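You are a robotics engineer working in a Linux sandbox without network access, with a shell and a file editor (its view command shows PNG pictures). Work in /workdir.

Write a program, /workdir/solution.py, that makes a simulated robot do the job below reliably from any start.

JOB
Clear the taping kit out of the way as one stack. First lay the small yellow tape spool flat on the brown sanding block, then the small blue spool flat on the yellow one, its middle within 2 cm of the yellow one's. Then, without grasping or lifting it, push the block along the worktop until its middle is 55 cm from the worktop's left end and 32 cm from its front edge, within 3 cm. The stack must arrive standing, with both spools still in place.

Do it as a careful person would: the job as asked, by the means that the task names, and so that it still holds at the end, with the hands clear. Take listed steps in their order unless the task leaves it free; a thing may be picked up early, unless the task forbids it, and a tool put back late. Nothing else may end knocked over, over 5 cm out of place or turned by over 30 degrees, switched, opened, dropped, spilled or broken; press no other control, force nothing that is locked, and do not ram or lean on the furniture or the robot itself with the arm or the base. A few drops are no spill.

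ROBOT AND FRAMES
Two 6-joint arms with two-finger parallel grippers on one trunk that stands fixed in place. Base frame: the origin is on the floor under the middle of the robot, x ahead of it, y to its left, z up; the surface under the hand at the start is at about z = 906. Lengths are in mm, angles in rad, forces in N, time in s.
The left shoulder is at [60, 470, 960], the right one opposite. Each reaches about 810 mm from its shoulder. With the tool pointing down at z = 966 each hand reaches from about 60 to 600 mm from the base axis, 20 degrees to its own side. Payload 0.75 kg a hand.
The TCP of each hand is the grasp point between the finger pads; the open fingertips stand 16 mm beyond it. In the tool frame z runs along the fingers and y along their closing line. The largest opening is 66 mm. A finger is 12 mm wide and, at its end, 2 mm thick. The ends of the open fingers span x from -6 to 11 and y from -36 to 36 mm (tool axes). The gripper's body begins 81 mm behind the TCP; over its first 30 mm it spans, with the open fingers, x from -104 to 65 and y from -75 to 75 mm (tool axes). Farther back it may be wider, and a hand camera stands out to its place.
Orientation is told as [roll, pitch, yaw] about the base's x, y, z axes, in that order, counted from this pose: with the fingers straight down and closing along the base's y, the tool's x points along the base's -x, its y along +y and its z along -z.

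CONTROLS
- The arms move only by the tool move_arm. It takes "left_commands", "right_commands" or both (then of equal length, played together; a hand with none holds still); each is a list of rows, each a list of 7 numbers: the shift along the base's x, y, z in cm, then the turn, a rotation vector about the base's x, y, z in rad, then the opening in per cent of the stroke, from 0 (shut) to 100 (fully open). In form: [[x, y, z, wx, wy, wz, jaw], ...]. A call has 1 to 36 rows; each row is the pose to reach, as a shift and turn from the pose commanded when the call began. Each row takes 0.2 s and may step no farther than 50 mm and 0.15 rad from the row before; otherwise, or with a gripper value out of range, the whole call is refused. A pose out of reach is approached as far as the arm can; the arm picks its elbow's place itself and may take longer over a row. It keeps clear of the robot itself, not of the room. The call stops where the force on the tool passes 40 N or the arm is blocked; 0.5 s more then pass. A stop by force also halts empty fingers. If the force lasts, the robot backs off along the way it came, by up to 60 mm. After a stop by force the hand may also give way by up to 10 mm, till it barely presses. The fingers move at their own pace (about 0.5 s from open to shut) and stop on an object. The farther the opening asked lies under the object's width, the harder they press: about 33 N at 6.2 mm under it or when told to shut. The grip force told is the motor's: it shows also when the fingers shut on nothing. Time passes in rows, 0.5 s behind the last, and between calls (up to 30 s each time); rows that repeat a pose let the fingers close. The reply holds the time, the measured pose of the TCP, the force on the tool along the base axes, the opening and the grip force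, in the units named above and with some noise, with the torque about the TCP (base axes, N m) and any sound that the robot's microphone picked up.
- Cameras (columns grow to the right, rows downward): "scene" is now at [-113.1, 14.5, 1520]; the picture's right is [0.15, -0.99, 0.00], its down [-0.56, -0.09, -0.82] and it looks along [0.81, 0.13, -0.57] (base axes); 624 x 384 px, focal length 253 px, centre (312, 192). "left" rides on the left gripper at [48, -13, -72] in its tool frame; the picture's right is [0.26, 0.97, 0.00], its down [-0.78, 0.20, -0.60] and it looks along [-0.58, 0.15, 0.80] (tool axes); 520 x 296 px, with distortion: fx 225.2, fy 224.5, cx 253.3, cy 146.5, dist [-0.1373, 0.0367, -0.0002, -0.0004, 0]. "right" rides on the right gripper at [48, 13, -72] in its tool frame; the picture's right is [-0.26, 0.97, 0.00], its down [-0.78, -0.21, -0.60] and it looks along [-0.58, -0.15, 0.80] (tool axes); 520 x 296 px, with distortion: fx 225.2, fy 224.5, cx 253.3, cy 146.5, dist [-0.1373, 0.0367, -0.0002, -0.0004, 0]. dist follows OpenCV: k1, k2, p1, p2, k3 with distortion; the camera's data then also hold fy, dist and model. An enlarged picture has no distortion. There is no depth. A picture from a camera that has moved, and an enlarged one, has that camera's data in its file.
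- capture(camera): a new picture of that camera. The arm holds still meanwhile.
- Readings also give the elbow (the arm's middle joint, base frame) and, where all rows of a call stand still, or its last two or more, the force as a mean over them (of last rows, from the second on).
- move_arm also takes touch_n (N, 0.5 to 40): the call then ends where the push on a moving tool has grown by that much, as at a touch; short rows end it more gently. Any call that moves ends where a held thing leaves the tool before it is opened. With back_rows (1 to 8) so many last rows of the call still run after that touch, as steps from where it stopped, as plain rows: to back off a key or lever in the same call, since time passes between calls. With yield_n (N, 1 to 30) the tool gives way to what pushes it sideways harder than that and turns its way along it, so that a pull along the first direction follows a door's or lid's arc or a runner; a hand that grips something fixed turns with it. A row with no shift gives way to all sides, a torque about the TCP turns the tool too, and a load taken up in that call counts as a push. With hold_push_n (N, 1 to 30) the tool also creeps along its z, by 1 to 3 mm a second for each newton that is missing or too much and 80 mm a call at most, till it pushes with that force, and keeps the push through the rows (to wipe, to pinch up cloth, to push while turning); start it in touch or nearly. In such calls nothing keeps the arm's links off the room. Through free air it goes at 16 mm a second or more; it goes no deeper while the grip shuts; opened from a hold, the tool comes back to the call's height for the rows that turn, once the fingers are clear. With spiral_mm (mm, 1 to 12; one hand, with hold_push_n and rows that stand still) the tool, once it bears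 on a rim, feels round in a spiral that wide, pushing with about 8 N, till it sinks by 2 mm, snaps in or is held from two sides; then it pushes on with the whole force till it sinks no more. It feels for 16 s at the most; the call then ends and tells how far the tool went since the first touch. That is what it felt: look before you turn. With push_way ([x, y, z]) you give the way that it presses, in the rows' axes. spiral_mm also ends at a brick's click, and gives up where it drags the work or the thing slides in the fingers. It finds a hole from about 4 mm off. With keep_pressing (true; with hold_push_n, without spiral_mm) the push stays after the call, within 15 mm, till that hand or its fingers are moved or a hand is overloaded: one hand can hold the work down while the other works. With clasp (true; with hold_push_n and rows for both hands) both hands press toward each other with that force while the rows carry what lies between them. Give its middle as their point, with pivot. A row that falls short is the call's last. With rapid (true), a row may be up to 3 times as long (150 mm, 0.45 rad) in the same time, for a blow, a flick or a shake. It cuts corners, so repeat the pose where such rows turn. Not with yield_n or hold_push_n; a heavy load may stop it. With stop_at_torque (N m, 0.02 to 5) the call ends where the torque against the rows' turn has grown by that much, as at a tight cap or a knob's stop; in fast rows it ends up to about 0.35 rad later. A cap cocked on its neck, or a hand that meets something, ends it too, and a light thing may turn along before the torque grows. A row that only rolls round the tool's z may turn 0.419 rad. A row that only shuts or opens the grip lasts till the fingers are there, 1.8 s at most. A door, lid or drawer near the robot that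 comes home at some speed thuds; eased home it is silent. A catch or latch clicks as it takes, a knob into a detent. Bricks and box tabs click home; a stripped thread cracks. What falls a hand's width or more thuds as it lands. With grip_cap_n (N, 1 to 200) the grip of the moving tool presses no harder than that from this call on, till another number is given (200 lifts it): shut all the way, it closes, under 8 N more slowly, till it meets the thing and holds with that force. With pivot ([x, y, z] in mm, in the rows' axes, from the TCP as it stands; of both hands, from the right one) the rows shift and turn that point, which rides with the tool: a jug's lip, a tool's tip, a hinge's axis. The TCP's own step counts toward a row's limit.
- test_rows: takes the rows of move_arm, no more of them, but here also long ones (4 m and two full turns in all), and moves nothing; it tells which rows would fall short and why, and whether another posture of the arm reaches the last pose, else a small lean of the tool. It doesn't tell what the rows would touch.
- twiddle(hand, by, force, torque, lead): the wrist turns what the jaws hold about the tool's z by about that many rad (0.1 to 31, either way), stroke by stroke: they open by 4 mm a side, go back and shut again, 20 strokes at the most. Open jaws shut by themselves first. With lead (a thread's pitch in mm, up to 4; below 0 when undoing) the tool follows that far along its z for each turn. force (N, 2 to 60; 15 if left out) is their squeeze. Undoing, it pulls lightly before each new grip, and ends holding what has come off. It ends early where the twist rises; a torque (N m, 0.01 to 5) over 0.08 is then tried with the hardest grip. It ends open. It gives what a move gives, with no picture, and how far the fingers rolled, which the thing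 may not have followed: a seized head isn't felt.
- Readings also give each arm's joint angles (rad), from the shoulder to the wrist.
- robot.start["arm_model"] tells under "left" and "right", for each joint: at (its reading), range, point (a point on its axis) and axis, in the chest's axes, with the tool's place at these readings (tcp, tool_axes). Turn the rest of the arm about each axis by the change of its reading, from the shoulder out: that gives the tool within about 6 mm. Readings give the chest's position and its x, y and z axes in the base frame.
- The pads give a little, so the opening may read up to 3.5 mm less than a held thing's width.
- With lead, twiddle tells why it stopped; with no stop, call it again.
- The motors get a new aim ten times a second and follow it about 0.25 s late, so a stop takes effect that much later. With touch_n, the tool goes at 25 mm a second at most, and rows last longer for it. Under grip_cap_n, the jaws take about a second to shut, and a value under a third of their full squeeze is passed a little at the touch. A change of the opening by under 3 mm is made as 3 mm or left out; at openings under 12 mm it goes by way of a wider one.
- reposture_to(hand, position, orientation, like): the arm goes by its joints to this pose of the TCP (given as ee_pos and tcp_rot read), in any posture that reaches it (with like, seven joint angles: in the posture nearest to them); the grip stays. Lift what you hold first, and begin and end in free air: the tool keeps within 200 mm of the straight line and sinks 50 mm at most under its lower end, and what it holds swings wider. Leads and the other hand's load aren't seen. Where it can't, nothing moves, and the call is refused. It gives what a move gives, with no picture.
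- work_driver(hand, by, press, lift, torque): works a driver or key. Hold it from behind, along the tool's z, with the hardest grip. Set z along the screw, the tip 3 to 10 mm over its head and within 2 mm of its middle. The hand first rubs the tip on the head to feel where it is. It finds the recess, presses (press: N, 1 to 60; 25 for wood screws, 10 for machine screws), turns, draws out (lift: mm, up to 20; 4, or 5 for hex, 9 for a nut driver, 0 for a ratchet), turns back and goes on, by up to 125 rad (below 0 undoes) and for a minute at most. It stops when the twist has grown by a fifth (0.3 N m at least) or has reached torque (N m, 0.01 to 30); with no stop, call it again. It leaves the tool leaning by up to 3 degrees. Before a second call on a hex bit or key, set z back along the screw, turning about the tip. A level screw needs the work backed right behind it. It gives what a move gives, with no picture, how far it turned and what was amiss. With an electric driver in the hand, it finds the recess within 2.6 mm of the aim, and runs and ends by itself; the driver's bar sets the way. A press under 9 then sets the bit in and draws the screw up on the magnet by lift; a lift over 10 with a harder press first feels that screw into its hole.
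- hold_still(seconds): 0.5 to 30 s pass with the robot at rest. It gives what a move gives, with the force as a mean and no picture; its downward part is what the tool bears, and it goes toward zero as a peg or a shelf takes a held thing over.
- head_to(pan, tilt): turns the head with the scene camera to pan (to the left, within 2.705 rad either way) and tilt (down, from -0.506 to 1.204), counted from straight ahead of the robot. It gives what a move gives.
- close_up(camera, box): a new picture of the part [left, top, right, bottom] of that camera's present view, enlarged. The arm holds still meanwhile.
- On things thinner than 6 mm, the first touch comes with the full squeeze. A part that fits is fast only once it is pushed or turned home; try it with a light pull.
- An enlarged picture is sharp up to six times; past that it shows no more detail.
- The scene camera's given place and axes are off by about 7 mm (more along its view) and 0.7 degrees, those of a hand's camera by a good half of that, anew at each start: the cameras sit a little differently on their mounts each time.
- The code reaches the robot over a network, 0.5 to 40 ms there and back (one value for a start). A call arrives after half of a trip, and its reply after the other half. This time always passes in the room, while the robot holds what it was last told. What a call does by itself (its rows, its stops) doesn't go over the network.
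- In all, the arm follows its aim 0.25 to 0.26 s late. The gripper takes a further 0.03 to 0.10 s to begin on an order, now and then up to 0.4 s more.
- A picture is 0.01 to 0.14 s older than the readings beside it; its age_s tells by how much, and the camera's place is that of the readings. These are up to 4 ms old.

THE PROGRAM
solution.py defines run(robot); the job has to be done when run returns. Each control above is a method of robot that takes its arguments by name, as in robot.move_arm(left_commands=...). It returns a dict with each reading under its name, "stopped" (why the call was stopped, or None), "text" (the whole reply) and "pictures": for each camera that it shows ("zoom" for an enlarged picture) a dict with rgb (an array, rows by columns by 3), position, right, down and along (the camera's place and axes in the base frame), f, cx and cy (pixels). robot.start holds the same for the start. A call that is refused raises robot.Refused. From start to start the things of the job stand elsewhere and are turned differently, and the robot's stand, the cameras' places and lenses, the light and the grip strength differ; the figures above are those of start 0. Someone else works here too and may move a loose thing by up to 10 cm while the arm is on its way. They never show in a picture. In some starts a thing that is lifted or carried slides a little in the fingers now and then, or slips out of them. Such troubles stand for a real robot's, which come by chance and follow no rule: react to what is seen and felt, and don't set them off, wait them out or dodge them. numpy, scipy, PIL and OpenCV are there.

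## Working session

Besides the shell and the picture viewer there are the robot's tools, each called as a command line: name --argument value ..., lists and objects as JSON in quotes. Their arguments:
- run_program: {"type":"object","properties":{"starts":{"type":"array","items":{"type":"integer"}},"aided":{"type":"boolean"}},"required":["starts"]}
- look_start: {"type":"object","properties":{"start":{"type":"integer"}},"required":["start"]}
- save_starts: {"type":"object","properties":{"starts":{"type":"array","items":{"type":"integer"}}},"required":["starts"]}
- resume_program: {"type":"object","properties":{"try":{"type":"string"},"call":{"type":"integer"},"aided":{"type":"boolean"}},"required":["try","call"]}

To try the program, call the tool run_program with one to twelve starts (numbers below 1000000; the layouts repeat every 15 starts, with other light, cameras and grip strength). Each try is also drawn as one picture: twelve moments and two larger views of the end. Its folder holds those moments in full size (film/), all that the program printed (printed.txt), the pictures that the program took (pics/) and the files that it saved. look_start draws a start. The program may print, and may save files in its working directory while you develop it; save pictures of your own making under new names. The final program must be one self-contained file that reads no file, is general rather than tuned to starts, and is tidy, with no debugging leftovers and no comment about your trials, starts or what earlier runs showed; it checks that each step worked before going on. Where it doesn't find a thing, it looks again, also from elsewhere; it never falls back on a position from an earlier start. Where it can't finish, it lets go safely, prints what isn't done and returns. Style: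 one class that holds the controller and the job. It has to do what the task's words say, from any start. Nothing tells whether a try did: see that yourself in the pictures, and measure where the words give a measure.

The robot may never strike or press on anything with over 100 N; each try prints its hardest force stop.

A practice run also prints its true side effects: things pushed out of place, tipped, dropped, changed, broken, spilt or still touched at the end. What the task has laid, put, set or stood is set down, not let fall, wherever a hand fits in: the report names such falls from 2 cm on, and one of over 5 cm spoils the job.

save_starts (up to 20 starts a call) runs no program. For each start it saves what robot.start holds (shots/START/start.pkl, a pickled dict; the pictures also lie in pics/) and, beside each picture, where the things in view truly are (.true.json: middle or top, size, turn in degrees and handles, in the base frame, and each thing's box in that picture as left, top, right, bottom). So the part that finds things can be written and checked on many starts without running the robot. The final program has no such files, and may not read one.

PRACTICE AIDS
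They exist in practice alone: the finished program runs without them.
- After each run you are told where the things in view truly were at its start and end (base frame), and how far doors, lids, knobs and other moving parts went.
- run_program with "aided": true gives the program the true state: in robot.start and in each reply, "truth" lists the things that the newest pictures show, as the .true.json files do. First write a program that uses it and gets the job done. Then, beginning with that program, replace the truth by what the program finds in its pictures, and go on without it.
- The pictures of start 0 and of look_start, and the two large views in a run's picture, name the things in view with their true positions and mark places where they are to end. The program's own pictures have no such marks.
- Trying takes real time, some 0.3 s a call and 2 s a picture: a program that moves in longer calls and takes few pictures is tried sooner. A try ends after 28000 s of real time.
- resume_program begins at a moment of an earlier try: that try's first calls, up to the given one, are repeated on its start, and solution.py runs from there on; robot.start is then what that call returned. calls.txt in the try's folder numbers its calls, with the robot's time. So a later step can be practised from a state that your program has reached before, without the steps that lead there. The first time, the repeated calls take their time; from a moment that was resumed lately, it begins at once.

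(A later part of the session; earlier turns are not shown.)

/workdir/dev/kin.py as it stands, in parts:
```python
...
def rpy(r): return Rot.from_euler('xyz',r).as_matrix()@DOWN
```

View /workdir/dev/a.png

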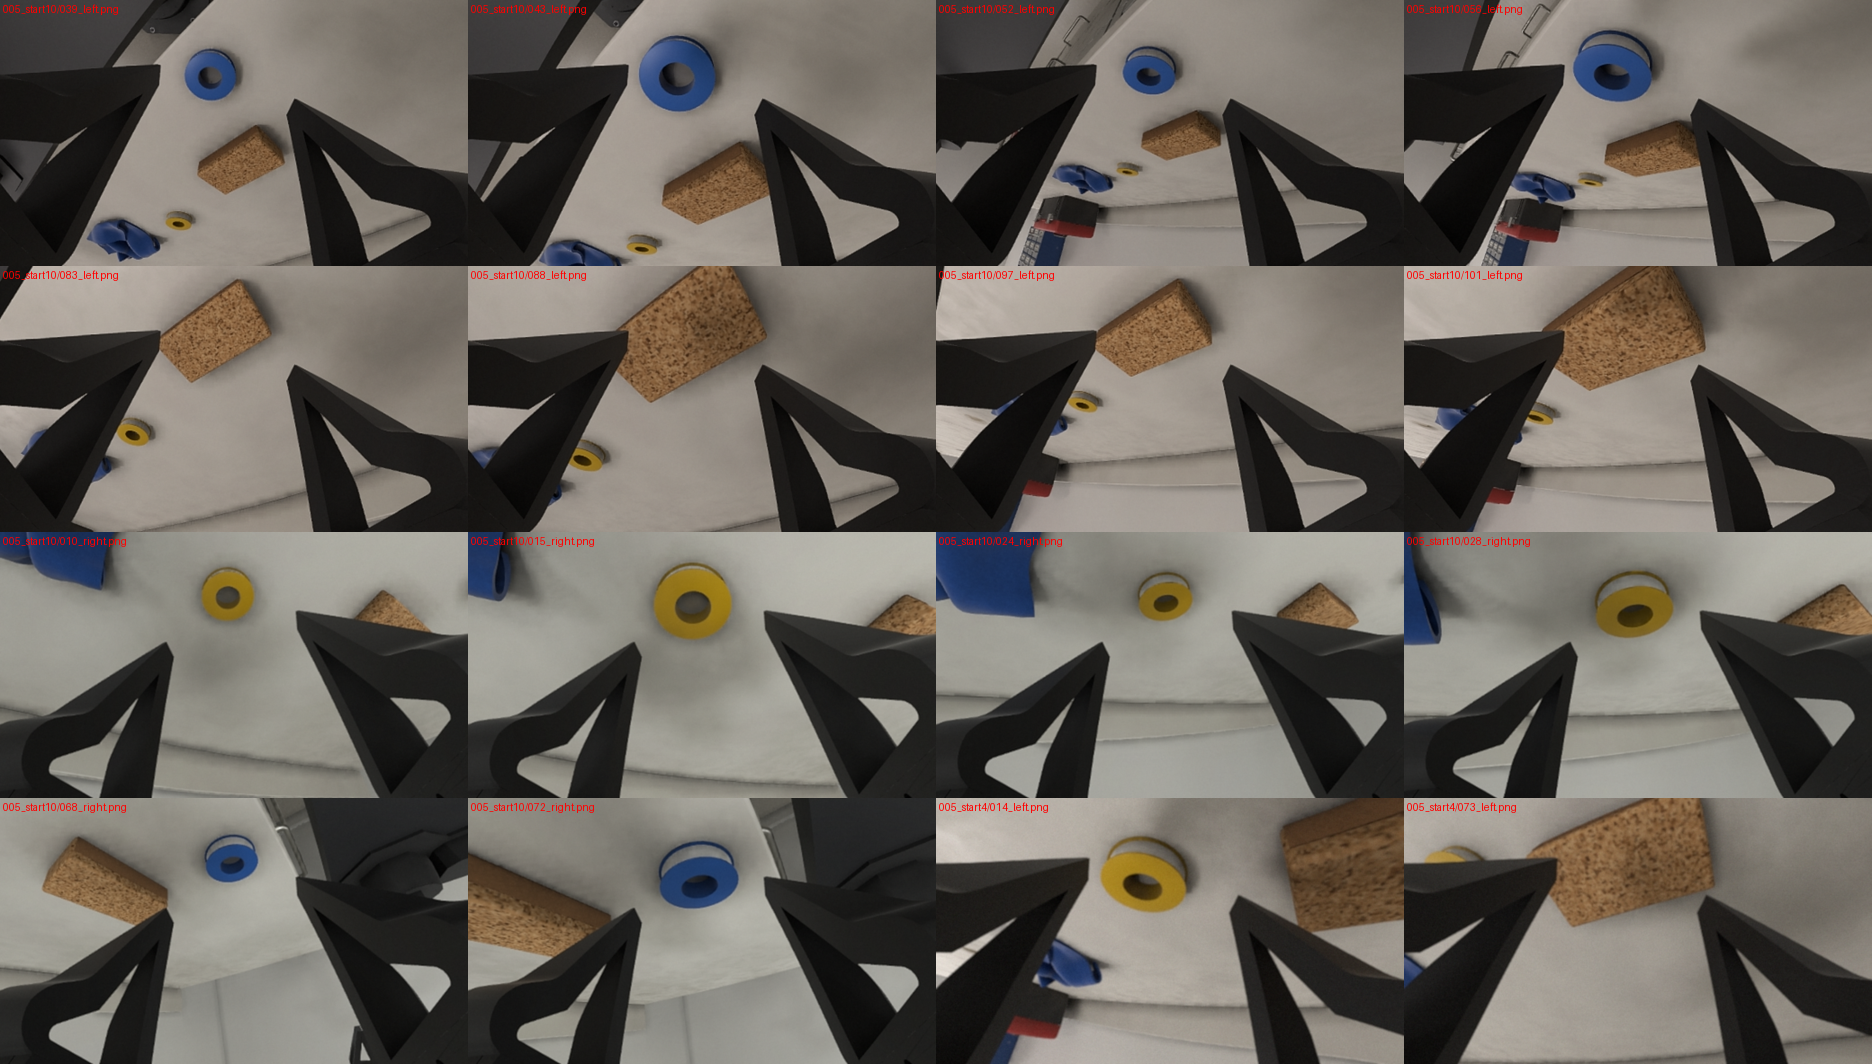

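```bash
cd /workdir; cat > dev/vis.py <<'E'
import numpy as np, cv2
from scipy.ndimage import map_coordinates, gaussian_filter1d
from scipy.spatial.transform import Rotation as Rot
SPOOL_R,HOLE_R,SPOOL_H=27.0,12.5,15.0
BLOCK=np.array([110.,62.,30.]); BLOCK_ROUND=3.0
HUES={'yellow':(38,66,0.5),'blue':(200,245,0.35),'block':(12,37,0.3)}
TINT={'yellow':(-0.5,1.5,-1.0),'blue':(-0.7,-0.3,1.0),'block':(1.0,0.0,-1.0)}
def turn(v): return Rot.from_rotvec(v).as_matrix()
def unit(v): return v/np.linalg.norm(v,axis=-1,keepdims=True)
class View:
    def __init__(s,pic):
        s.pos=np.array(pic['position'],float)
        s.axes=Rot.from_matrix(np.array([pic['right'],pic['down'],pic['along']])).as_matrix()
        s.f=np.array([pic['f'],pic.get('fy',pic['f'])]); s.c=np.array([pic['cx'],pic['cy']])-0.5
        s.dist=np.array(pic.get('dist',np.zeros(5)),float)
        rgb=pic['rgb'].astype(np.float32)
        hi=rgb.max(2); grey=(hi-rgb.min(2)<0.25*hi)&(hi>np.percentile(hi,50))
        white=np.median(rgb[grey],axis=0) if grey.sum()>100 else np.full(3,160.)
        s.rgb=(rgb/white).astype(np.float32)
        s.hsv=cv2.cvtColor(cv2.GaussianBlur(s.rgb,(0,0),0.8),cv2.COLOR_RGB2HSV)
        s.size=np.array(rgb.shape[1::-1])
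    def project(s,P):
        v=(np.asarray(P,float)-s.pos)@s.axes.T
        xy=v[...,:2]/np.maximum(v[...,2:],1.0); r2=np.minimum((xy**2).sum(-1,keepdims=True),4)
        return s.c+s.f*xy*(1+s.dist[0]*r2+s.dist[1]*r2**2)
    def rays(s,px):
        d=(np.asarray(px,float)-s.c)/s.f; xy=d
        for _ in range(12):
            r2=(xy**2).sum(-1,keepdims=True); xy=d/(1+s.dist[0]*r2+s.dist[1]*r2**2)
        return unit(np.concatenate([xy,np.ones_like(xy[...,:1])],-1)@s.axes)
    def on_plane(s,px,z):
        r=s.rays(px); return s.pos+r*(z-s.pos[2])/np.minimum(r[...,2:],-1e-3)
    def mask(s,kind):
        lo,hi,sat=HUES[kind]; h=s.hsv
        return (h[...,0]>lo)&(h[...,0]<hi)&(h[...,1]>sat)&(h[...,2]>0.22)
    def sample(s,img,px): return map_coordinates(img,[px[...,1],px[...,0]],order=1,mode='nearest')
    def inside(s,px,m=2): return ((px>=m)&(px<=s.size-1-m)).all(-1)

def spool_outline(view,p,R):
    """p: middle of the top face"""
    a=np.linspace(0,2*np.pi,72,endpoint=False); u=np.c_[np.cos(a),np.sin(a),0*a]; t=np.c_[-u[:,1],u[:,0],0*a]
    eye=(view.pos-p)@R
    lower=u*SPOOL_R-[0,0,SPOOL_H]
    cross=lower+(eye-lower)*SPOOL_H/max(eye[2]+SPOOL_H,SPOOL_H+1)
    seen=(np.linalg.norm(cross[:,:2],axis=1)>SPOOL_R+2.5)
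    P=np.vstack([u*SPOOL_R,u[::2]*HOLE_R,lower[seen]]); T=np.vstack([t,t[::2],t[seen]]); O=np.vstack([u,-u[::2],u[seen]])
    part=np.r_[np.zeros(72),np.ones(36),np.full(seen.sum(),2)]
    return P,T,O,part
def block_outline(view,p,R):
    """p: middle of the top face"""
    half=BLOCK/2-BLOCK_ROUND; eye=(view.pos-p)@R+[0,0,BLOCK[2]/2]
    P=[];T=[];O=[]
    for k in range(3):
        i,j=[m for m in range(3) if m!=k]
        for si in(-1,1):
            for sj in(-1,1):
                if (si*eye[i]>BLOCK[i]/2)==(sj*eye[j]>BLOCK[j]/2): continue
                e=np.zeros(3); e[i],e[j]=si*half[i],sj*half[j]; t=np.eye(3)[k]
                o=unit(np.cross(t,eye-e)); o*=np.sign(o[i]*si+o[j]*sj)
                for d in np.arange(-half[k]+2,half[k]-1.9,2.5):
                    P.append(e+d*t+o*BLOCK_ROUND-[0,0,BLOCK[2]/2]);T.append(t);O.append(o)
    return np.array(P),np.array(T),np.array(O),np.zeros(len(P))
def fit(view,kind,p,R,sig=(50,50,50,.1,.1,.3),reach=(6,4,2.5,2,2),dbg=None):
    outline=block_outline if kind=='block' else spool_outline
    tint=view.rgb@np.array(TINT[kind],np.float32); own=view.mask(kind).astype(np.float32)
    p0,R0=np.array(p,float),R; x=np.zeros(6); sig=np.array(sig,float)
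    pose=lambda x:(p0+x[:3],turn(x[3:])@R0)
    for w in reach:
        p,R=pose(x); P,T,O,part=outline(view,p,R)
        proj=lambda x,P=P:view.project(pose(x)[0]+P@pose(x)[1].T)
        px=proj(x); n=unit(proj(x,P+T*0.2)-px)[:,::-1]*[1,-1]; n*=np.sign(((proj(x,P+O*0.2)-px)*n).sum(1))[:,None]
        steps=np.arange(-w-2,w+2.01,0.25)
        g=-gaussian_filter1d(view.sample(tint,px[:,None]+steps[:,None]*n[:,None]),3,axis=1,order=1)[:,8:-8]*4
        k=np.clip(g.argmax(1),1,g.shape[1]-2); i=np.arange(len(k)); a,b,c=g[i,k-1],g[i,k],g[i,k+1]
        off=steps[8:-8][k]+0.125*np.clip((a-c)/np.minimum(a-2*b+c,-1e-9),-2,2); hit=px+off[:,None]*n
        free=view.inside(px,4)&((view.sample(view.hsv[...,2],px+3.5*n)>0.36)|(part==1))&(view.sample(view.hsv[...,2],px-3*n)>0.2)
        ok=free&(b>0.025)&(b>=a)&(b>=c)&((view.sample(own,hit-2.5*n)>0.5)|(part==2))
        if ok.sum()<12: return None
        wt=ok*np.where(part==2,0.5,1.0)
        for _ in range(4):
            r=((proj(x)-hit)*n).sum(1)
            Jm=np.array([((proj(x+e)-hit)*n).sum(1)-r for e in np.diag([.01]*3+[1e-4]*3)]).T/([.01]*3+[1e-4]*3)
            W=wt/(1+(r/(0.25*w))**2)**2
            H=Jm.T@(Jm*W[:,None])+np.diag(1/sig**2)
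            x=x-np.linalg.solve(H,Jm.T@(W*r)+x/sig**2)
    r=((proj(x)-hit)*n).sum(1); good=ok&(abs(r)<1.0)
    if dbg is not None: dbg.update(px=proj(x),good=good,free=free,part=part,r=r,hit=hit,ok=ok)
    p,R=pose(x)
    return dict(p=p,R=R,score=good[part<2].mean(),frac=good[part<2].sum()/max(1,free[part<2].sum()),cov=np.linalg.inv(H),rms=np.sqrt((r[good]**2).mean()) if good.any() else 9)
def blobs(view,kind,least=20):
    m=view.mask(kind).astype(np.uint8)
    n,lab,st,cen=cv2.connectedComponentsWithStats(m)
    return [np.argwhere(lab==i)[:,::-1] for i in np.argsort(-st[:,4]) if i and st[i,4]>=least]
def draw(pic,dbg,z=3):
    px=dbg['px']; lo=np.maximum(px.min(0)-12,0).astype(int); hi=(px.max(0)+12).astype(int)
    im=pic['rgb'][lo[1]:hi[1],lo[0]:hi[0]]; z=300/max(im.shape[:2]); im=cv2.resize(im,None,fx=z,fy=z,interpolation=cv2.INTER_CUBIC)
    for q,g,f in zip(px,dbg['good'],dbg['free']):
        cv2.circle(im,tuple(((q-lo+.5)*z-.5).round().astype(int)),1,(0,255,0) if g else (255,0,0) if f else (255,0,255),-1)
    o=np.zeros((302,302,3),np.uint8); o[:im.shape[0],:im.shape[1]]=im; return o
E
cat > dev/an4.py <<'E'
import pickle,glob,sys
from vis import *
from kin import rpy
from PIL import Image
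np.set_printoptions(precision=1,suppress=True,linewidth=200)
ims=[]
for f in sorted(glob.glob('../runs/005_*/log.pkl')):
    L=pickle.load(open(f,'rb')); print(f)
    for k,r,x in L:
        if k!='zoom': continue
        kind=x[1]; pic=r['pictures']['zoom']; v=View(pic)
        T=L[4][1]['truth'] if 0 else [e for e in L if e[0]=='cap'][0][1]['truth']
        t=[t for t in T if 'block' in t['name']][0] if kind=='block' else [t for t in T if 'spool' in t['name']][kind=='blue']
        top=np.r_[t['centre'][:2],t['foot_top_z'][1]]
        b=blobs(v,kind); b=min(b[:3],key=lambda b:np.linalg.norm(b.mean(0)-v.project(top)))
        p=v.on_plane(b.mean(0),top[2]-(15 if kind=='block' else 2)); p[2]=top[2]
        d={}; F=fit(v,kind,p,turn([0,0,np.pi/2]),sig=(30,30,30,.02,.02,.3),reach=(12,8,4,2.5,2,2),dbg=d)
        ray=unit(top-v.pos); e=F['p']-top
        print(' ',kind,e,'along',(e@ray).round(1),'rot',np.degrees(Rot.from_matrix(F['R']@turn([0,0,-np.pi/2])).as_rotvec()),round(F['score'],2),round(F['rms'],2),[np.median(d['r'][d['ok']&(d['part']==j)]).round(2) for j in range(3 if kind!='block' else 1)])
        ims.append(draw(pic,d))
Image.fromarray(np.vstack([np.hstack(ims[i:i+6]) for i in range(0,18,6)])).save('a.png')
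E
cd dev; python an4.py
```

```text
../runs/005_start0/log.pkl
  block [ -5.5  -2.1 -13.4] along 5.1 rot [-0.7  1.6  0.2] 1.0 0.17 [np.float64(0.03)]
  yellow [ -0.3  -6.1 -14. ] along 11.5 rot [-0.   0.6 -3.6] 0.69 0.39 [np.float64(-0.17), np.float64(0.59), np.float64(0.04)]
  blue [ -5.2  -0.8 -16.3] along 6.4 rot [-0.4  0.7  1.9] 0.99 0.4 [np.float64(-0.09), np.float64(0.12), np.float64(0.29)]
../runs/005_start1/log.pkl
  block [ 8.7 10.3 -8.4] along 10.6 rot [0.5 0.4 0.4] 0.99 0.16 [np.float64(0.02)]
  yellow [ 11.5   8.2 -12.4] along 13.6 rot [ 0.1 -0.2 -3.8] 0.86 0.41 [np.float64(-0.1), np.float64(0.45), np.float64(0.2)]
  blue [10.7 12.2 -9.7] along 15.8 rot [ 0.3 -0.2 -4.6] 0.78 0.35 [np.float64(-0.3), np.float64(0.4), np.float64(-0.14)]
../runs/005_start10/log.pkl
  block [ 4.   1.4 -3.5] along 5.4 rot [0.  0.4 0.1] 1.0 0.14 [np.float64(0.01)]
  yellow [ 8.1  0.3 -6.2] along 9.9 rot [0.3 0.1 3.7] 0.74 0.42 [np.float64(0.01), np.float64(0.72), np.float64(0.09)]
  blue [ 4.1  1.4 -4.4] along 6.1 rot [ 0.2 -0.6  0.2] 0.97 0.38 [np.float64(0.02), np.float64(0.5), np.float64(1.41)]
../runs/005_start12/log.pkl
  block [12.5 -3.8 -3.6] along 10.8 rot [-0.3  0.1 -0.8] 1.0 0.17 [np.float64(0.01)]
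  yellow [13.3 -5.3 -6.4] along 14.5 rot [ 0.  -0.   3.2] 0.75 0.47 [np.float64(-0.06), np.float64(0.76), np.float64(-0.01)]
  blue [14.8 -2.4 -4.3] along 11.3 rot [-0.  -0.6  0.4] 0.99 0.39 [np.float64(0.0), np.float64(0.28), np.float64(1.6)]
../runs/005_start4/log.pkl
  block [  8.2   0.9 -13.8] along 15.3 rot [-0.4  0.8 -0.6] 1.0 0.13 [np.float64(0.03)]
  yellow [ 11.8  -0.1 -17.3] along 20.6 rot [ 0.1  0.1 -4.7] 0.81 0.42 [np.float64(-0.22), np.float64(0.46), np.float64(0.15)]
  blue [ 10.    2.4 -14.8] along 17.2 rot [-0.4  0.1  1.5] 0.94 0.42 [np.float64(-0.06), np.float64(0.2), np.float64(0.35)]
../runs/005_start9/log.pkl
  block [-4.5  0.5  5.1] along -6.7 rot [-0.3  0.2 -0.5] 0.94 0.21 [np.float64(0.01)]
  yellow [-3.1 -4.   1.4] along -0.5 rot [-0.1 -0.1  3.7] 0.74 0.48 [np.float64(-0.49), np.float64(0.65), np.float64(-0.12)]
  blue [ 3.6  0.9 -1.7] along 3.7 rot [ 0.  -0.   1.8] 0.72 0.48 [np.float64(-0.57), np.float64(0.45), np.float64(-0.26)]
```

View /workdir/dev/a.png

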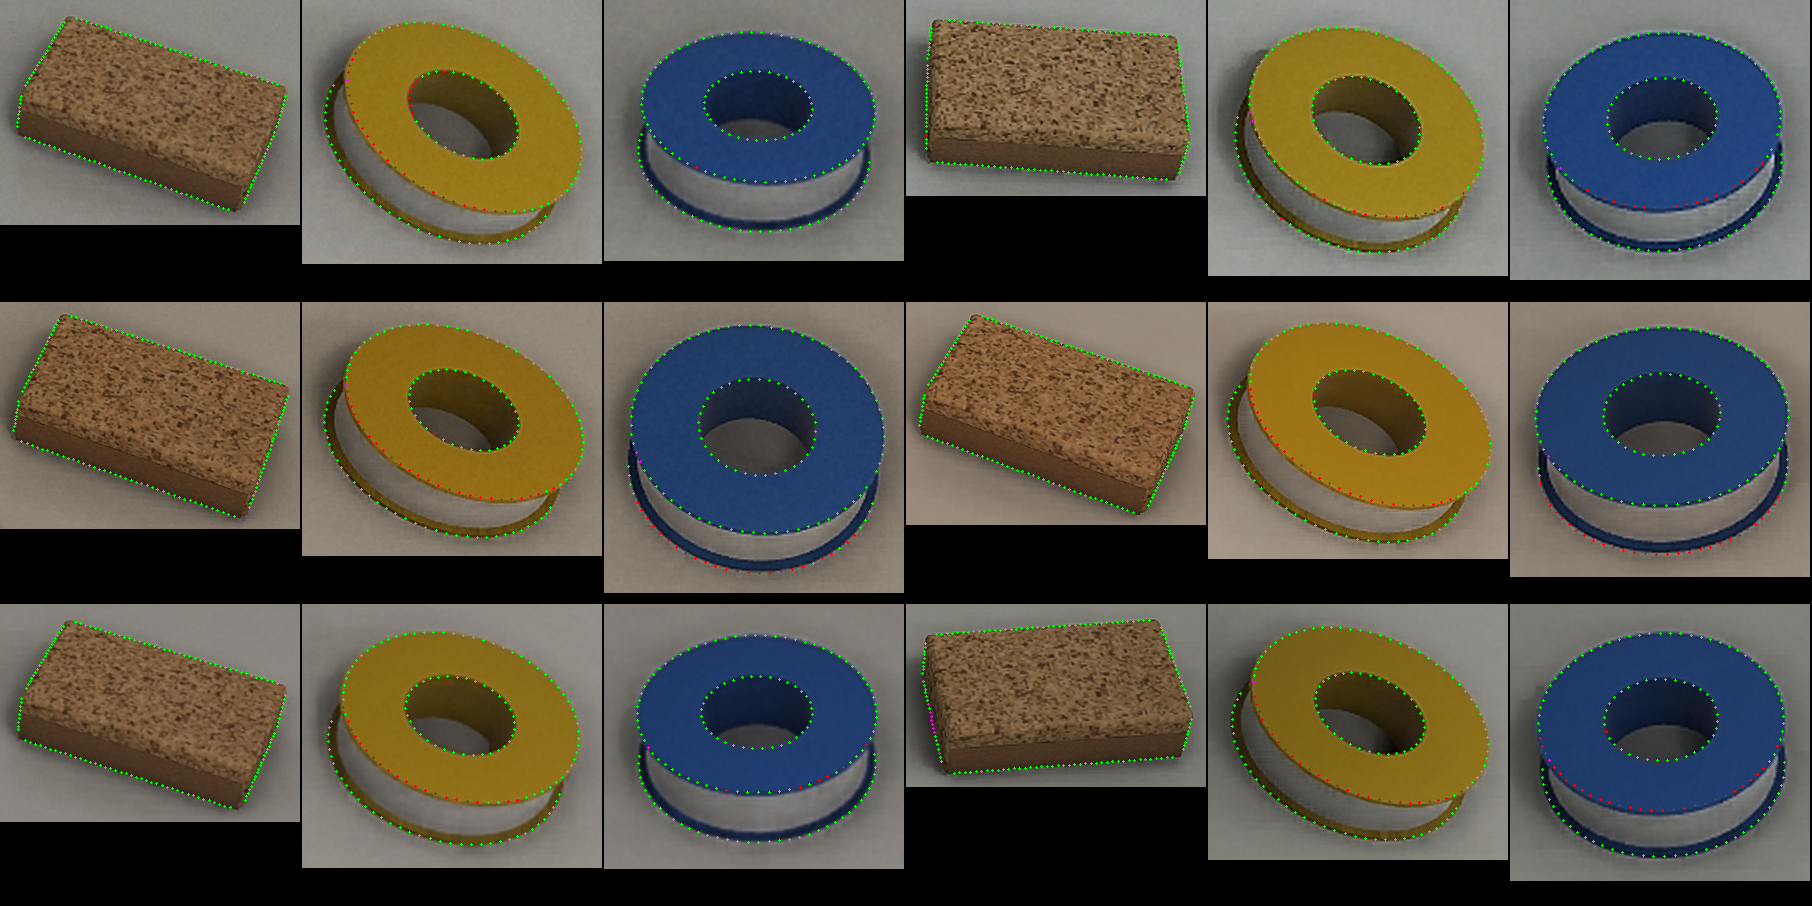

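```bash
cd /workdir/dev; python - <<'E'
import re
s=open('vis.py').read()
s=s.replace("SPOOL_R,HOLE_R,SPOOL_H=27.0,12.5,15.0","SPOOL_R,HOLE_R,SPOOL_H,FLANGE=27.0,12.7,15.0,1.0")
s=s.replace("    P=np.vstack([u*SPOOL_R,","    upper=u*SPOOL_R-np.outer(u@eye>SPOOL_R,[0,0,FLANGE])\n    P=np.vstack([upper,")
open('vis.py','w').write(s)
E
cat > an5.py <<'E'
import pickle,glob,sys,vis
from vis import *
from kin import rpy
np.set_printoptions(precision=1,suppress=True,linewidth=200)
S=[]
for f in sorted(glob.glob('../runs/005_*/log.pkl')):
    L=pickle.load(open(f,'rb'))
    for k,r,x in L:
        if k!='zoom': continue
        kind=x[1]; pic=r['pictures']['zoom']; v=View(pic)
        T=[e for e in L if e[0]=='cap'][0][1]['truth']
        t=[t for t in T if 'block' in t['name']][0] if kind=='block' else [t for t in T if 'spool' in t['name']][kind=='blue']
        top=np.r_[t['centre'][:2],t['foot_top_z'][1]]
        b=blobs(v,kind); b=min(b[:3],key=lambda b:np.linalg.norm(b.mean(0)-v.project(top)))
        p=v.on_plane(b.mean(0),top[2]-(15 if kind=='block' else 2)); p[2]=top[2]
        F=fit(v,kind,p,turn([0,0,np.pi/2]),sig=(30,30,30,.02,.02,.3),reach=(12,8,4,2.5,2,2))
        S.append((v,kind,F,top))
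def ev(kinds):
    o=[]
    for v,kind,F,top in S:
        if kind not in kinds: continue
        d={};G=fit(v,kind,F['p'],turn([0,0,np.pi/2]),sig=(30,30,30,.02,.02,.3),reach=(4,3,3),dbg=d)
        o.append((np.abs(d['r'][d['ok']]).mean(),(G['p']-top)@unit(top-v.pos),*np.degrees(G['R'][:2,2])))
    o=np.array(o); return np.round(o.mean(0),3).tolist()
for hr,fl,h in [(12.7,1,15),(12.5,1,15),(12.9,1,15),(12.7,.6,15),(12.7,1.4,15),(12.7,1,14.5),(12.7,1,15.4)]:
    vis.HOLE_R,vis.FLANGE,vis.SPOOL_H=hr,fl,h; print(hr,fl,h,ev(['yellow']),ev(['blue']))
for r in(1,2,3,4,5):
    vis.BLOCK_ROUND=r; print(r,ev(['block']))
E
python an5.py
```

```text
12.7 1 15 [0.514, 17.134, 0.036, 0.079] [0.329, 16.265, 0.101, 0.145]
12.5 1 15 [0.999, 14.981, -0.151, 0.092] [0.451, 14.313, 0.085, 0.151]
12.9 1 15 [0.299, 15.177, 0.012, 0.05] [0.284, 15.648, 0.094, 0.15]
12.7 0.6 15 [0.403, 15.084, -0.127, 0.089] [0.575, 20.316, -0.024, 0.107]
12.7 1.4 15 [0.206, 12.362, 0.324, -0.11] [0.273, 13.804, 0.379, 0.233]
12.7 1 14.5 [0.135, 4.582, 0.098, -0.021] [0.145, 4.928, 0.233, 0.167]
12.7 1 15.4 [0.982, 21.067, -0.089, 0.128] [0.48, 20.514, -0.09, 0.068]
1 [0.212, 13.16, 3.238, 0.205]
2 [0.152, 9.837, 1.964, 0.154]
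3 [0.121, 6.675, 0.6, 0.189]
4 [0.117, 3.566, -0.837, 0.142]
5 [0.156, 0.051, -2.225, 0.155]
```

```bash
cd /workdir/dev; sed -i 's/27.0,12.7,15.0,1.0/27.0,12.7,14.5,1.0/; s/BLOCK_ROUND=3.0/BLOCK_ROUND=3.4/' vis.py; cat > an6.py <<'E'
import pickle,glob,sys
from vis import *
from kin import rpy
from PIL import Image
np.set_printoptions(precision=1,suppress=True,linewidth=200)
ims=[]
for f in sorted(glob.glob('../runs/005_*/log.pkl'))[:int(sys.argv[1])]:
    L=pickle.load(open(f,'rb')); print(f)
    for k,r,x in L:
        if k!='cap' or x[0]=='scene': continue
        h,kind,rd=x; pic=r['pictures'][h]; v=View(pic)
        T=[e for e in L if e[0]=='cap'][0][1]['truth']
        t=[t for t in T if 'block' in t['name']][0] if kind=='block' else [t for t in T if 'spool' in t['name']][kind=='blue']
        top=np.r_[t['centre'][:2],936 if kind=='block' else 920.5]
        b=blobs(v,kind,300)
        if not b: continue
        b=min(b[:3],key=lambda b:np.linalg.norm(b.mean(0)-v.project(top)))
        if kind=='block': p=top.copy(); p=p+(v.on_plane(b.mean(0),925)-top)*[1,1,0]
        else:
            ry=v.rays(b); m=unit(ry.mean(0)); ang=np.percentile(np.arccos(np.clip(ry@m,-1,1)),99.5); p=v.pos+m*28/np.sin(ang)
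        d={}; F=fit(v,kind,p,turn([0,0,np.pi/2]),sig=(30,30,30,.08,.08,.3),reach=(20,14,10,6,4,2.5,2,2),dbg=d)
        if F is None: print('fail',kind); continue
        R=rpy(rd[h+'_tcp_rot']); tip=np.array(rd[h+'_ee_pos'])+16*R[:,2]
        if kind=='block': E=F['R']@turn([0,0,-np.pi/2])
        else: E=Rot.align_vectors([F['R'][:,2]],[[0,0,1]])[0].as_matrix()
        err=top-E.T@(F['p']-tip)-tip
        yaw=np.arctan2(-R[1,0],-R[0,0]); Y=turn([0,0,-yaw])
        print(' ',h,kind,'tip',tip.round(),'pitch',np.arccos(-R[2,2]).round(2),'tiperr(rad,tan,z)',Y@err,'rot(roll,pitch,yaw)',Y@np.degrees(Rot.from_matrix(E.T).as_rotvec()),'sd',np.degrees(np.sqrt(np.diag(F['cov'])[3:5]))*.3,round(F['score'],2),round(F['rms'],2))
        ims.append(draw(pic,d))
ims=ims[::2]
Image.fromarray(np.vstack([np.hstack(ims[i:i+6]) for i in range(0,18,6)])).save('a.png')
E
python an6.py 3 | cut -c1-170
```

```text
../runs/005_start0/log.pkl
  left yellow tip [ 339.  -60. 1011.] pitch 0.49 tiperr(rad,tan,z) [17.9  0.7 -6.8] rot(roll,pitch,yaw) [ 4.9 -1.1  0. ] sd [0.2 0.2] 0.98 0.18
  left yellow tip [353. -89. 982.] pitch 0.49 tiperr(rad,tan,z) [-8.   2.4 12.5] rot(roll,pitch,yaw) [ 2. -2.  0.] sd [0.7 0.8] 0.23 0.48
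  left yellow tip [ 360. -103.  950.] pitch 0.49 tiperr(rad,tan,z) [16.   1.7 -4.5] rot(roll,pitch,yaw) [ 5.  -0.9  0. ] sd [0.1 0.1] 0.98 0.16
  left yellow tip [331. -80. 965.] pitch 0.46 tiperr(rad,tan,z) [-18.8  -7.2   7.3] rot(roll,pitch,yaw) [ 5.  -5.2  0. ] sd [0.5 0.5] 0.28 0.34
  right yellow tip [ 351. -150. 1038.] pitch 0.09 tiperr(rad,tan,z) [-6.6 -2.4  6.9] rot(roll,pitch,yaw) [ 0.7 -0.9  0. ] sd [0.5 0.5] 0.94 0.32
  right yellow tip [ 366. -133. 1004.] pitch 0.11 tiperr(rad,tan,z) [-5.2 -1.2  5.3] rot(roll,pitch,yaw) [ 0.  -1.3  0. ] sd [0.4 0.4] 0.93 0.23
  right yellow tip [ 369. -130.  969.] pitch 0.11 tiperr(rad,tan,z) [-3.5 -1.6  4.4] rot(roll,pitch,yaw) [ 0.1 -0.8  0. ] sd [0.3 0.3] 0.94 0.24
  right yellow tip [ 354. -134. 1023.] pitch 0.1 tiperr(rad,tan,z) [-5.3 -0.9  5.9] rot(roll,pitch,yaw) [ 0.  -1.2  0. ] sd [0.5 0.4] 0.94 0.3
  right yellow tip [ 325. -174. 1013.] pitch 0.48 tiperr(rad,tan,z) [-43.2   0.8  10.1] rot(roll,pitch,yaw) [-0.1 -7.   0. ] sd [0.5 0.5] 0.33 0.32
  right yellow tip [ 343. -156.  990.] pitch 0.49 tiperr(rad,tan,z) [-35.8   1.5  10.3] rot(roll,pitch,yaw) [-0.6 -6.7  0. ] sd [0.5 0.5] 0.32 0.32
  right yellow tip [ 356. -142.  963.] pitch 0.5 tiperr(rad,tan,z) [-1.1 -1.9  0.8] rot(roll,pitch,yaw) [ 0.1 -0.8  0. ] sd [0.1 0.2] 0.99 0.23
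  right yellow tip [ 358. -150. 1011.] pitch 0.5 tiperr(rad,tan,z) [-6.  -1.8  3.9] rot(roll,pitch,yaw) [ 0.1 -1.   0. ] sd [0.2 0.3] 0.92 0.29
  left blue tip [ 505.  291. 1032.] pitch 0.1 tiperr(rad,tan,z) [ 9.2  5.8 -6.4] rot(roll,pitch,yaw) [ 4.5 -2.4  0. ] sd [0.5 0.4] 0.94 0.23
  left blue tip [525. 282. 999.] pitch 0.11 tiperr(rad,tan,z) [11.2  6.  -5.8] rot(roll,pitch,yaw) [ 4.5 -1.7  0. ] sd [0.4 0.4] 0.92 0.2
  left blue tip [528. 281. 965.] pitch 0.11 tiperr(rad,tan,z) [11.6  5.9 -5.8] rot(roll,pitch,yaw) [ 4.6 -1.6  0. ] sd [0.3 0.3] 0.96 0.19
  left blue tip [526. 279. 993.] pitch 0.07 tiperr(rad,tan,z) [11.1  6.2 -6.2] rot(roll,pitch,yaw) [ 4.4 -1.7  0. ] sd [0.4 0.4] 0.85 0.15
  left blue tip [ 471.  303. 1005.] pitch 0.48 tiperr(rad,tan,z) [16.1  0.  -5. ] rot(roll,pitch,yaw) [ 5.  -1.5  0. ] sd [0.2 0.2] 0.99 0.17
  left blue tip [494. 293. 985.] pitch 0.49 tiperr(rad,tan,z) [-0.   5.  13.6] rot(roll,pitch,yaw) [0.2 0.4 0. ] sd [0.8 0.6] 0.34 0.45
  left blue tip [510. 286. 956.] pitch 0.5 tiperr(rad,tan,z) [13.5 -0.3 -1.2] rot(roll,pitch,yaw) [ 5.  -1.2  0. ] sd [0.2 0.2] 0.98 0.13
  left blue tip [513. 310. 985.] pitch 0.5 tiperr(rad,tan,z) [11.   0.7 -1.6] rot(roll,pitch,yaw) [ 5.  -1.1  0. ] sd [0.2 0.2] 0.94 0.13
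  left block tip [ 428.  170. 1047.] pitch 0.1 tiperr(rad,tan,z) [13.5  8.9 -7.4] rot(roll,pitch,yaw) [ 3.6 -1.3 -2.5] sd [0.3 0.5] 0.83 0.18
  left block tip [ 444.  156. 1015.] pitch 0.11 tiperr(rad,tan,z) [13.2  5.1 -6.1] rot(roll,pitch,yaw) [ 5.4 -1.2 -2.2] sd [0.4 0.4] 0.68 0.19
  left block tip [446. 154. 981.] pitch 0.11 tiperr(rad,tan,z) [12.3  5.5 -6.7] rot(roll,pitch,yaw) [ 5.6 -2.8 -3.1] sd [0.3 0.4] 0.66 0.24
  left block tip [ 463.  138. 1008.] pitch 0.1 tiperr(rad,tan,z) [ 5.7 14.3  6.2] rot(roll,pitch,yaw) [ 0.1 -1.1 -3.5] sd [1.2 0.8] 0.5 0.1
  left block tip [ 398.  193. 1021.] pitch 0.48 tiperr(rad,tan,z) [15.3  5.2 -1. ] rot(roll,pitch,yaw) [ 4.5 -0.9 -3.7] sd [0.2 0.3] 0.86 0.18
  left block tip [ 416.  177. 1001.] pitch 0.49 tiperr(rad,tan,z) [15.1  4.4 -0.7] rot(roll,pitch,yaw) [ 4.2 -0.8 -4.1] sd [0.3 0.3] 0.75 0.22
  left block tip [431. 165. 972.] pitch 0.5 tiperr(rad,tan,z) [15.4  1.8 -1.1] rot(roll,pitch,yaw) [ 4.7 -0.7 -4. ] sd [0.1 0.2] 0.72 0.25
  left block tip [411. 187. 978.] pitch 0.48 tiperr(rad,tan,z) [14.9  2.9 -1.2] rot(roll,pitch,yaw) [ 4.7 -0.8 -4.1] sd [0.1 0.2] 0.93 0.15
../runs/005_start1/log.pkl
  right yellow tip [ 284. -241. 1034.] pitch 0.09 tiperr(rad,tan,z) [7.8 0.8 0.4] rot(roll,pitch,yaw) [-3. -4.  0.] sd [0.5 0.4] 0.94 0.23
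  right yellow tip [ 299. -223. 1000.] pitch 0.11 tiperr(rad,tan,z) [9.  2.9 1. ] rot(roll,pitch,yaw) [-3.  -3.8  0. ] sd [0.4 0.4] 0.93 0.21
  right yellow tip [ 300. -221.  966.] pitch 0.11 tiperr(rad,tan,z) [9.6 3.3 0.6] rot(roll,pitch,yaw) [-3.  -3.6  0. ] sd [0.3 0.2] 0.94 0.18
  right yellow tip [ 277. -209.  994.] pitch 0.08 tiperr(rad,tan,z) [ 9.4  4.  -0. ] rot(roll,pitch,yaw) [-3.2 -3.7  0. ] sd [0.4 0.3] 0.96 0.19
  right yellow tip [ 259. -263. 1016.] pitch 0.48 tiperr(rad,tan,z) [12.9  2.   2.8] rot(roll,pitch,yaw) [-1.9 -3.3  0. ] sd [0.2 0.2] 1.0 0.22
  right yellow tip [ 279. -243.  993.] pitch 0.51 tiperr(rad,tan,z) [8.4 4.7 7.2] rot(roll,pitch,yaw) [-1.7 -3.3  0. ] sd [0.2 0.2] 0.98 0.19
  right yellow tip [ 291. -231.  963.] pitch 0.51 tiperr(rad,tan,z) [9.3 6.4 6.4] rot(roll,pitch,yaw) [-1.6 -3.1  0. ] sd [0.2 0.1] 0.98 0.21
  right yellow tip [ 267. -246. 1010.] pitch 0.5 tiperr(rad,tan,z) [8.4 4.4 6.9] rot(roll,pitch,yaw) [-1.8 -3.5  0. ] sd [0.3 0.2] 0.99 0.22
  left blue tip [ 382.  135. 1039.] pitch 0.1 tiperr(rad,tan,z) [-0.9  2.9 -0.6] rot(roll,pitch,yaw) [ 2.1 -1.6  0. ] sd [0.4 0.4] 0.96 0.21
  left blue tip [ 396.  119. 1007.] pitch 0.11 tiperr(rad,tan,z) [1.2 1.7 0.4] rot(roll,pitch,yaw) [ 2.2 -0.9  0. ] sd [0.4 0.4] 0.94 0.21
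  left blue tip [398. 116. 971.] pitch 0.11 tiperr(rad,tan,z) [2.5 2.1 0.2] rot(roll,pitch,yaw) [ 2.2 -0.6  0. ] sd [0.3 0.3] 0.94 0.2
  left blue tip [ 410.  121. 1004.] pitch 0.07 tiperr(rad,tan,z) [ 4.7  2.8 -0.5] rot(roll,pitch,yaw) [1.4 0.8 0. ] sd [0.5 0.6] 0.95 0.3
  left blue tip [ 355.  161. 1012.] pitch 0.47 tiperr(rad,tan,z) [ 5.5  2.1 -3.7] rot(roll,pitch,yaw) [ 1.1 -0.3  0. ] sd [0.2 0.2] 0.99 0.22
  left blue tip [372. 142. 991.] pitch 0.49 tiperr(rad,tan,z) [ 4.1  1.  -2.6] rot(roll,pitch,yaw) [ 1.1 -0.4  0. ] sd [0.2 0.2] 0.98 0.18
  left blue tip [385. 128. 960.] pitch 0.49 tiperr(rad,tan,z) [ 2.7  0.3 -0.1] rot(roll,pitch,yaw) [ 0.8 -0.1  0. ] sd [0.1 0.1] 0.98 0.14
  left blue tip [377. 136. 996.] pitch 0.48 tiperr(rad,tan,z) [-23.1  -0.7   6.8] rot(roll,pitch,yaw) [ 1.2 -5.9  0. ] sd [0.5 0.5] 0.32 0.39
  right blue tip [ 367.   45. 1010.] pitch 0.49 tiperr(rad,tan,z) [-24.9  10.9  14.6] rot(roll,pitch,yaw) [-2.1 -7.7  0. ] sd [0.7 0.6] 0.31 0.41
  right blue tip [383.  76. 982.] pitch 0.49 tiperr(rad,tan,z) [11.7  8.5  1.6] rot(roll,pitch,yaw) [-1.8 -3.1  0. ] sd [0.2 0.2] 0.99 0.18
  right blue tip [390.  88. 950.] pitch 0.48 tiperr(rad,tan,z) [10.4  9.3  2.5] rot(roll,pitch,yaw) [-1.9 -3.1  0. ] sd [0.1 0.1] 0.99 0.17
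  right blue tip [400.  93. 981.] pitch 0.49 tiperr(rad,tan,z) [9.4 9.3 3.1] rot(roll,pitch,yaw) [-1.8 -3.   0. ] sd [0.2 0.2] 0.81 0.16
  left block tip [ 363.  -36. 1033.] pitch 0.49 tiperr(rad,tan,z) [ 1.8  2.5 -0.6] rot(roll,pitch,yaw) [ 0.6 -0.2  1. ] sd [0.2 0.3] 0.94 0.24
  left block tip [ 379.  -64. 1003.] pitch 0.49 tiperr(rad,tan,z) [2.3 1.6 0. ] rot(roll,pitch,yaw) [0.6 0.1 1.2] sd [0.2 0.3] 0.82 0.24
  left block tip [387. -77. 972.] pitch 0.48 tiperr(rad,tan,z) [ 2.9  0.7 -0.5] rot(roll,pitch,yaw) [0.9 0.2 1.1] sd [0.1 0.2] 0.72 0.14
  left block tip [ 403.  -83. 1000.] pitch 0.49 tiperr(rad,tan,z) [ 2.5  1.7 -1. ] rot(roll,pitch,yaw) [ 0.4 -0.2  1.4] sd [0.5 0.4] 0.6 0.19
  right block tip [ 380. -123. 1043.] pitch 0.1 tiperr(rad,tan,z) [10.2  1.1 -1. ] rot(roll,pitch,yaw) [-1.8 -3.3 -2.3] sd [0.3 0.5] 0.84 0.22
  right block tip [ 394. -107. 1013.] pitch 0.11 tiperr(rad,tan,z) [10.6  6.7 -0.1] rot(roll,pitch,yaw) [-4.2 -2.9 -3. ] sd [0.4 0.4] 0.71 0.23
  right block tip [ 396. -103.  979.] pitch 0.11 tiperr(rad,tan,z) [10.8  4.3 -0.2] rot(roll,pitch,yaw) [-2.8 -2.9 -2.3] sd [0.3 0.4] 0.71 0.29
  right block tip [383. -92. 982.] pitch 0.07 tiperr(rad,tan,z) [12.7  4.  -0.6] rot(roll,pitch,yaw) [-2.5 -2.  -2.4] sd [0.2 0.4] 0.8 0.28
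  right block tip [ 355. -150. 1021.] pitch 0.47 tiperr(rad,tan,z) [10.8  4.1  6.8] rot(roll,pitch,yaw) [-0.9 -2.4 -1.1] sd [0.2 0.3] 0.86 0.26
  right block tip [ 371. -132. 1002.] pitch 0.49 tiperr(rad,tan,z) [10.2  6.4  6.4] rot(roll,pitch,yaw) [-1.3 -2.6 -1.1] sd [0.3 0.3] 0.75 0.22
  right block tip [ 385. -116.  974.] pitch 0.5 tiperr(rad,tan,z) [10.2  7.6  6.2] rot(roll,pitch,yaw) [-1.2 -2.6 -0.8] sd [0.2 0.3] 0.73 0.21
  right block tip [ 353. -138.  987.] pitch 0.47 tiperr(rad,tan,z) [10.6  6.8  6.6] rot(roll,pitch,yaw) [-1.2 -2.8 -0.8] sd [0.1 0.2] 1.0 0.23
../runs/005_start10/log.pkl
  right yellow tip [ 442. -131. 1032.] pitch 0.1 tiperr(rad,tan,z) [-7.9  3.   4.6] rot(roll,pitch,yaw) [ 1.8 -2.   0. ] sd [0.4 0.4] 0.94 0.29
  right yellow tip [ 455. -118. 1000.] pitch 0.11 tiperr(rad,tan,z) [-7.1  1.9  4. ] rot(roll,pitch,yaw) [ 2.  -2.2  0. ] sd [0.4 0.4] 0.94 0.22
  right yellow tip [ 458. -116.  964.] pitch 0.11 tiperr(rad,tan,z) [-5.8  1.4  3.8] rot(roll,pitch,yaw) [ 2.  -1.9  0. ] sd [0.3 0.3] 0.96 0.19
  right yellow tip [ 434. -105.  980.] pitch 0.07 tiperr(rad,tan,z) [-4.5  2.1  2.2] rot(roll,pitch,yaw) [ 1.8 -1.7  0. ] sd [0.3 0.3] 0.95 0.2
  right yellow tip [ 411. -156. 1004.] pitch 0.48 tiperr(rad,tan,z) [-6.6  0.9  3.4] rot(roll,pitch,yaw) [ 1.1 -1.4  0. ] sd [0.2 0.2] 1.0 0.37
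  right yellow tip [ 430. -140.  984.] pitch 0.49 tiperr(rad,tan,z) [-3.  -0.9 -0.5] rot(roll,pitch,yaw) [ 1.3 -1.6  0. ] sd [0.2 0.2] 1.0 0.2
  right yellow tip [ 443. -128.  953.] pitch 0.49 tiperr(rad,tan,z) [-4.  -1.7  1.5] rot(roll,pitch,yaw) [ 1.2 -1.4  0. ] sd [0.1 0.1] 1.0 0.21
  right yellow tip [ 422. -140. 1005.] pitch 0.49 tiperr(rad,tan,z) [-38.3   6.    8.1] rot(roll,pitch,yaw) [-0.  -7.8  0. ] sd [0.5 0.5] 0.33 0.36
  left blue tip [ 263.  184. 1035.] pitch 0.09 tiperr(rad,tan,z) [-9.7 10.4 -1. ] rot(roll,pitch,yaw) [0.7 2.1 0. ] sd [0.4 0.4] 0.96 0.22
  left blue tip [ 276.  165. 1002.] pitch 0.11 tiperr(rad,tan,z) [-7.9 11.9 -0.2] rot(roll,pitch,yaw) [0.5 2.5 0. ] sd [0.4 0.4] 0.96 0.2
  left blue tip [278. 162. 968.] pitch 0.11 tiperr(rad,tan,z) [-6.8 12.4 -0.4] rot(roll,pitch,yaw) [0.6 3.  0. ] sd [0.3 0.3] 0.92 0.18
  left blue tip [ 291.  166. 1010.] pitch 0.08 tiperr(rad,tan,z) [-7.  11.3 -0.5] rot(roll,pitch,yaw) [0.3 3.2 0. ] sd [0.5 0.5] 1.0 0.22
  left blue tip [ 241.  213. 1015.] pitch 0.48 tiperr(rad,tan,z) [  0.    9.9 -12.1] rot(roll,pitch,yaw) [0.9 3.1 0. ] sd [0.2 0.2] 0.97 0.22
  left blue tip [258. 192. 988.] pitch 0.49 tiperr(rad,tan,z) [-32.   10.5  -1.6] rot(roll,pitch,yaw) [ 0.9 -2.9  0. ] sd [0.5 0.5] 0.33 0.35
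  left blue tip [271. 174. 964.] pitch 0.51 tiperr(rad,tan,z) [-5.6 11.9 -5.9] rot(roll,pitch,yaw) [0.9 3.3 0. ] sd [0.1 0.2] 0.97 0.2
  left blue tip [260. 186. 998.] pitch 0.48 tiperr(rad,tan,z) [-5.  11.2 -7.1] rot(roll,pitch,yaw) [0.8 3.1 0. ] sd [0.2 0.2] 0.97 0.2
  right blue tip [ 260.   91. 1010.] pitch 0.49 tiperr(rad,tan,z) [-1.9  1.9 -1.7] rot(roll,pitch,yaw) [ 1.4 -1.6  0. ] sd [0.2 0.2] 1.0 0.31
  right blue tip [270. 122. 982.] pitch 0.49 tiperr(rad,tan,z) [-1.7  1.3 -1.2] rot(roll,pitch,yaw) [ 1.3 -1.5  0. ] sd [0.2 0.2] 0.99 0.21
  right blue tip [274. 136. 949.] pitch 0.48 tiperr(rad,tan,z) [-3.9  0.8  2. ] rot(roll,pitch,yaw) [ 1.3 -1.2  0. ] sd [0.1 0.1] 1.0 0.23
  right blue tip [284. 141. 980.] pitch 0.49 tiperr(rad,tan,z) [-6.2  1.2  3.1] rot(roll,pitch,yaw) [ 1.2 -1.6  0. ] sd [0.2 0.2] 0.99 0.19
  left block tip [ 380.  122. 1049.] pitch 0.1 tiperr(rad,tan,z) [-6.1 11.   0.1] rot(roll,pitch,yaw) [ 1.   2.7 -2.2] sd [0.4 0.5] 0.93 0.16
  left block tip [ 395.  106. 1015.] pitch 0.11 tiperr(rad,tan,z) [-4.2 11.6  0. ] rot(roll,pitch,yaw) [ 0.6  3.1 -2.2] sd [0.3 0.4] 0.81 0.13
  left block tip [397. 104. 982.] pitch 0.11 tiperr(rad,tan,z) [-4.2 11.5 -0.1] rot(roll,pitch,yaw) [ 1.   2.8 -2.1] sd [0.2 0.4] 0.75 0.15
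  left block tip [ 414.   89. 1009.] pitch 0.1 tiperr(rad,tan,z) [-7.6  8.4  0.3] rot(roll,pitch,yaw) [ 3.   0.6 -2.1] sd [0.5 0.3] 0.6 0.21
  left block tip [ 355.  149. 1023.] pitch 0.47 tiperr(rad,tan,z) [-3.1 14.3 -4.4] rot(roll,pitch,yaw) [-0.   3.7 -2.3] sd [0.1 0.3] 0.96 0.21
  left block tip [ 373.  130. 1001.] pitch 0.49 tiperr(rad,tan,z) [-3.1 13.8 -4. ] rot(roll,pitch,yaw) [-0.   3.8 -2.3] sd [0.1 0.3] 0.88 0.25
  left block tip [385. 117. 972.] pitch 0.49 tiperr(rad,tan,z) [-3.  13.3 -4. ] rot(roll,pitch,yaw) [ 0.2  3.9 -2.2] sd [0.1 0.3] 0.79 0.24
  left block tip [364. 141. 980.] pitch 0.47 tiperr(rad,tan,z) [-3.3 13.2 -3.9] rot(roll,pitch,yaw) [ 0.2  3.9 -2.3] sd [0.1 0.2] 0.87 0.23
  right block tip [ 366.   37. 1024.] pitch 0.49 tiperr(rad,tan,z) [-6.1 -2.   3.1] rot(roll,pitch,yaw) [ 2.2 -1.4  1.5] sd [0.1 0.3] 0.94 0.2
  right block tip [382.  66. 997.] pitch 0.49 tiperr(rad,tan,z) [-5.5 -2.4  3.1] rot(roll,pitch,yaw) [ 2.4 -1.3  1.6] sd [0.1 0.3] 0.83 0.24
  right block tip [390.  80. 965.] pitch 0.49 tiperr(rad,tan,z) [-5.  -1.8  3.5] rot(roll,pitch,yaw) [ 2.2 -1.2  1.4] sd [0.1 0.2] 0.8 0.21
  right block tip [357.  59. 976.] pitch 0.46 tiperr(rad,tan,z) [-5.5 -1.2  3.8] rot(roll,pitch,yaw) [ 2.  -1.   1.2] sd [0.1 0.2] 0.95 0.21
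```

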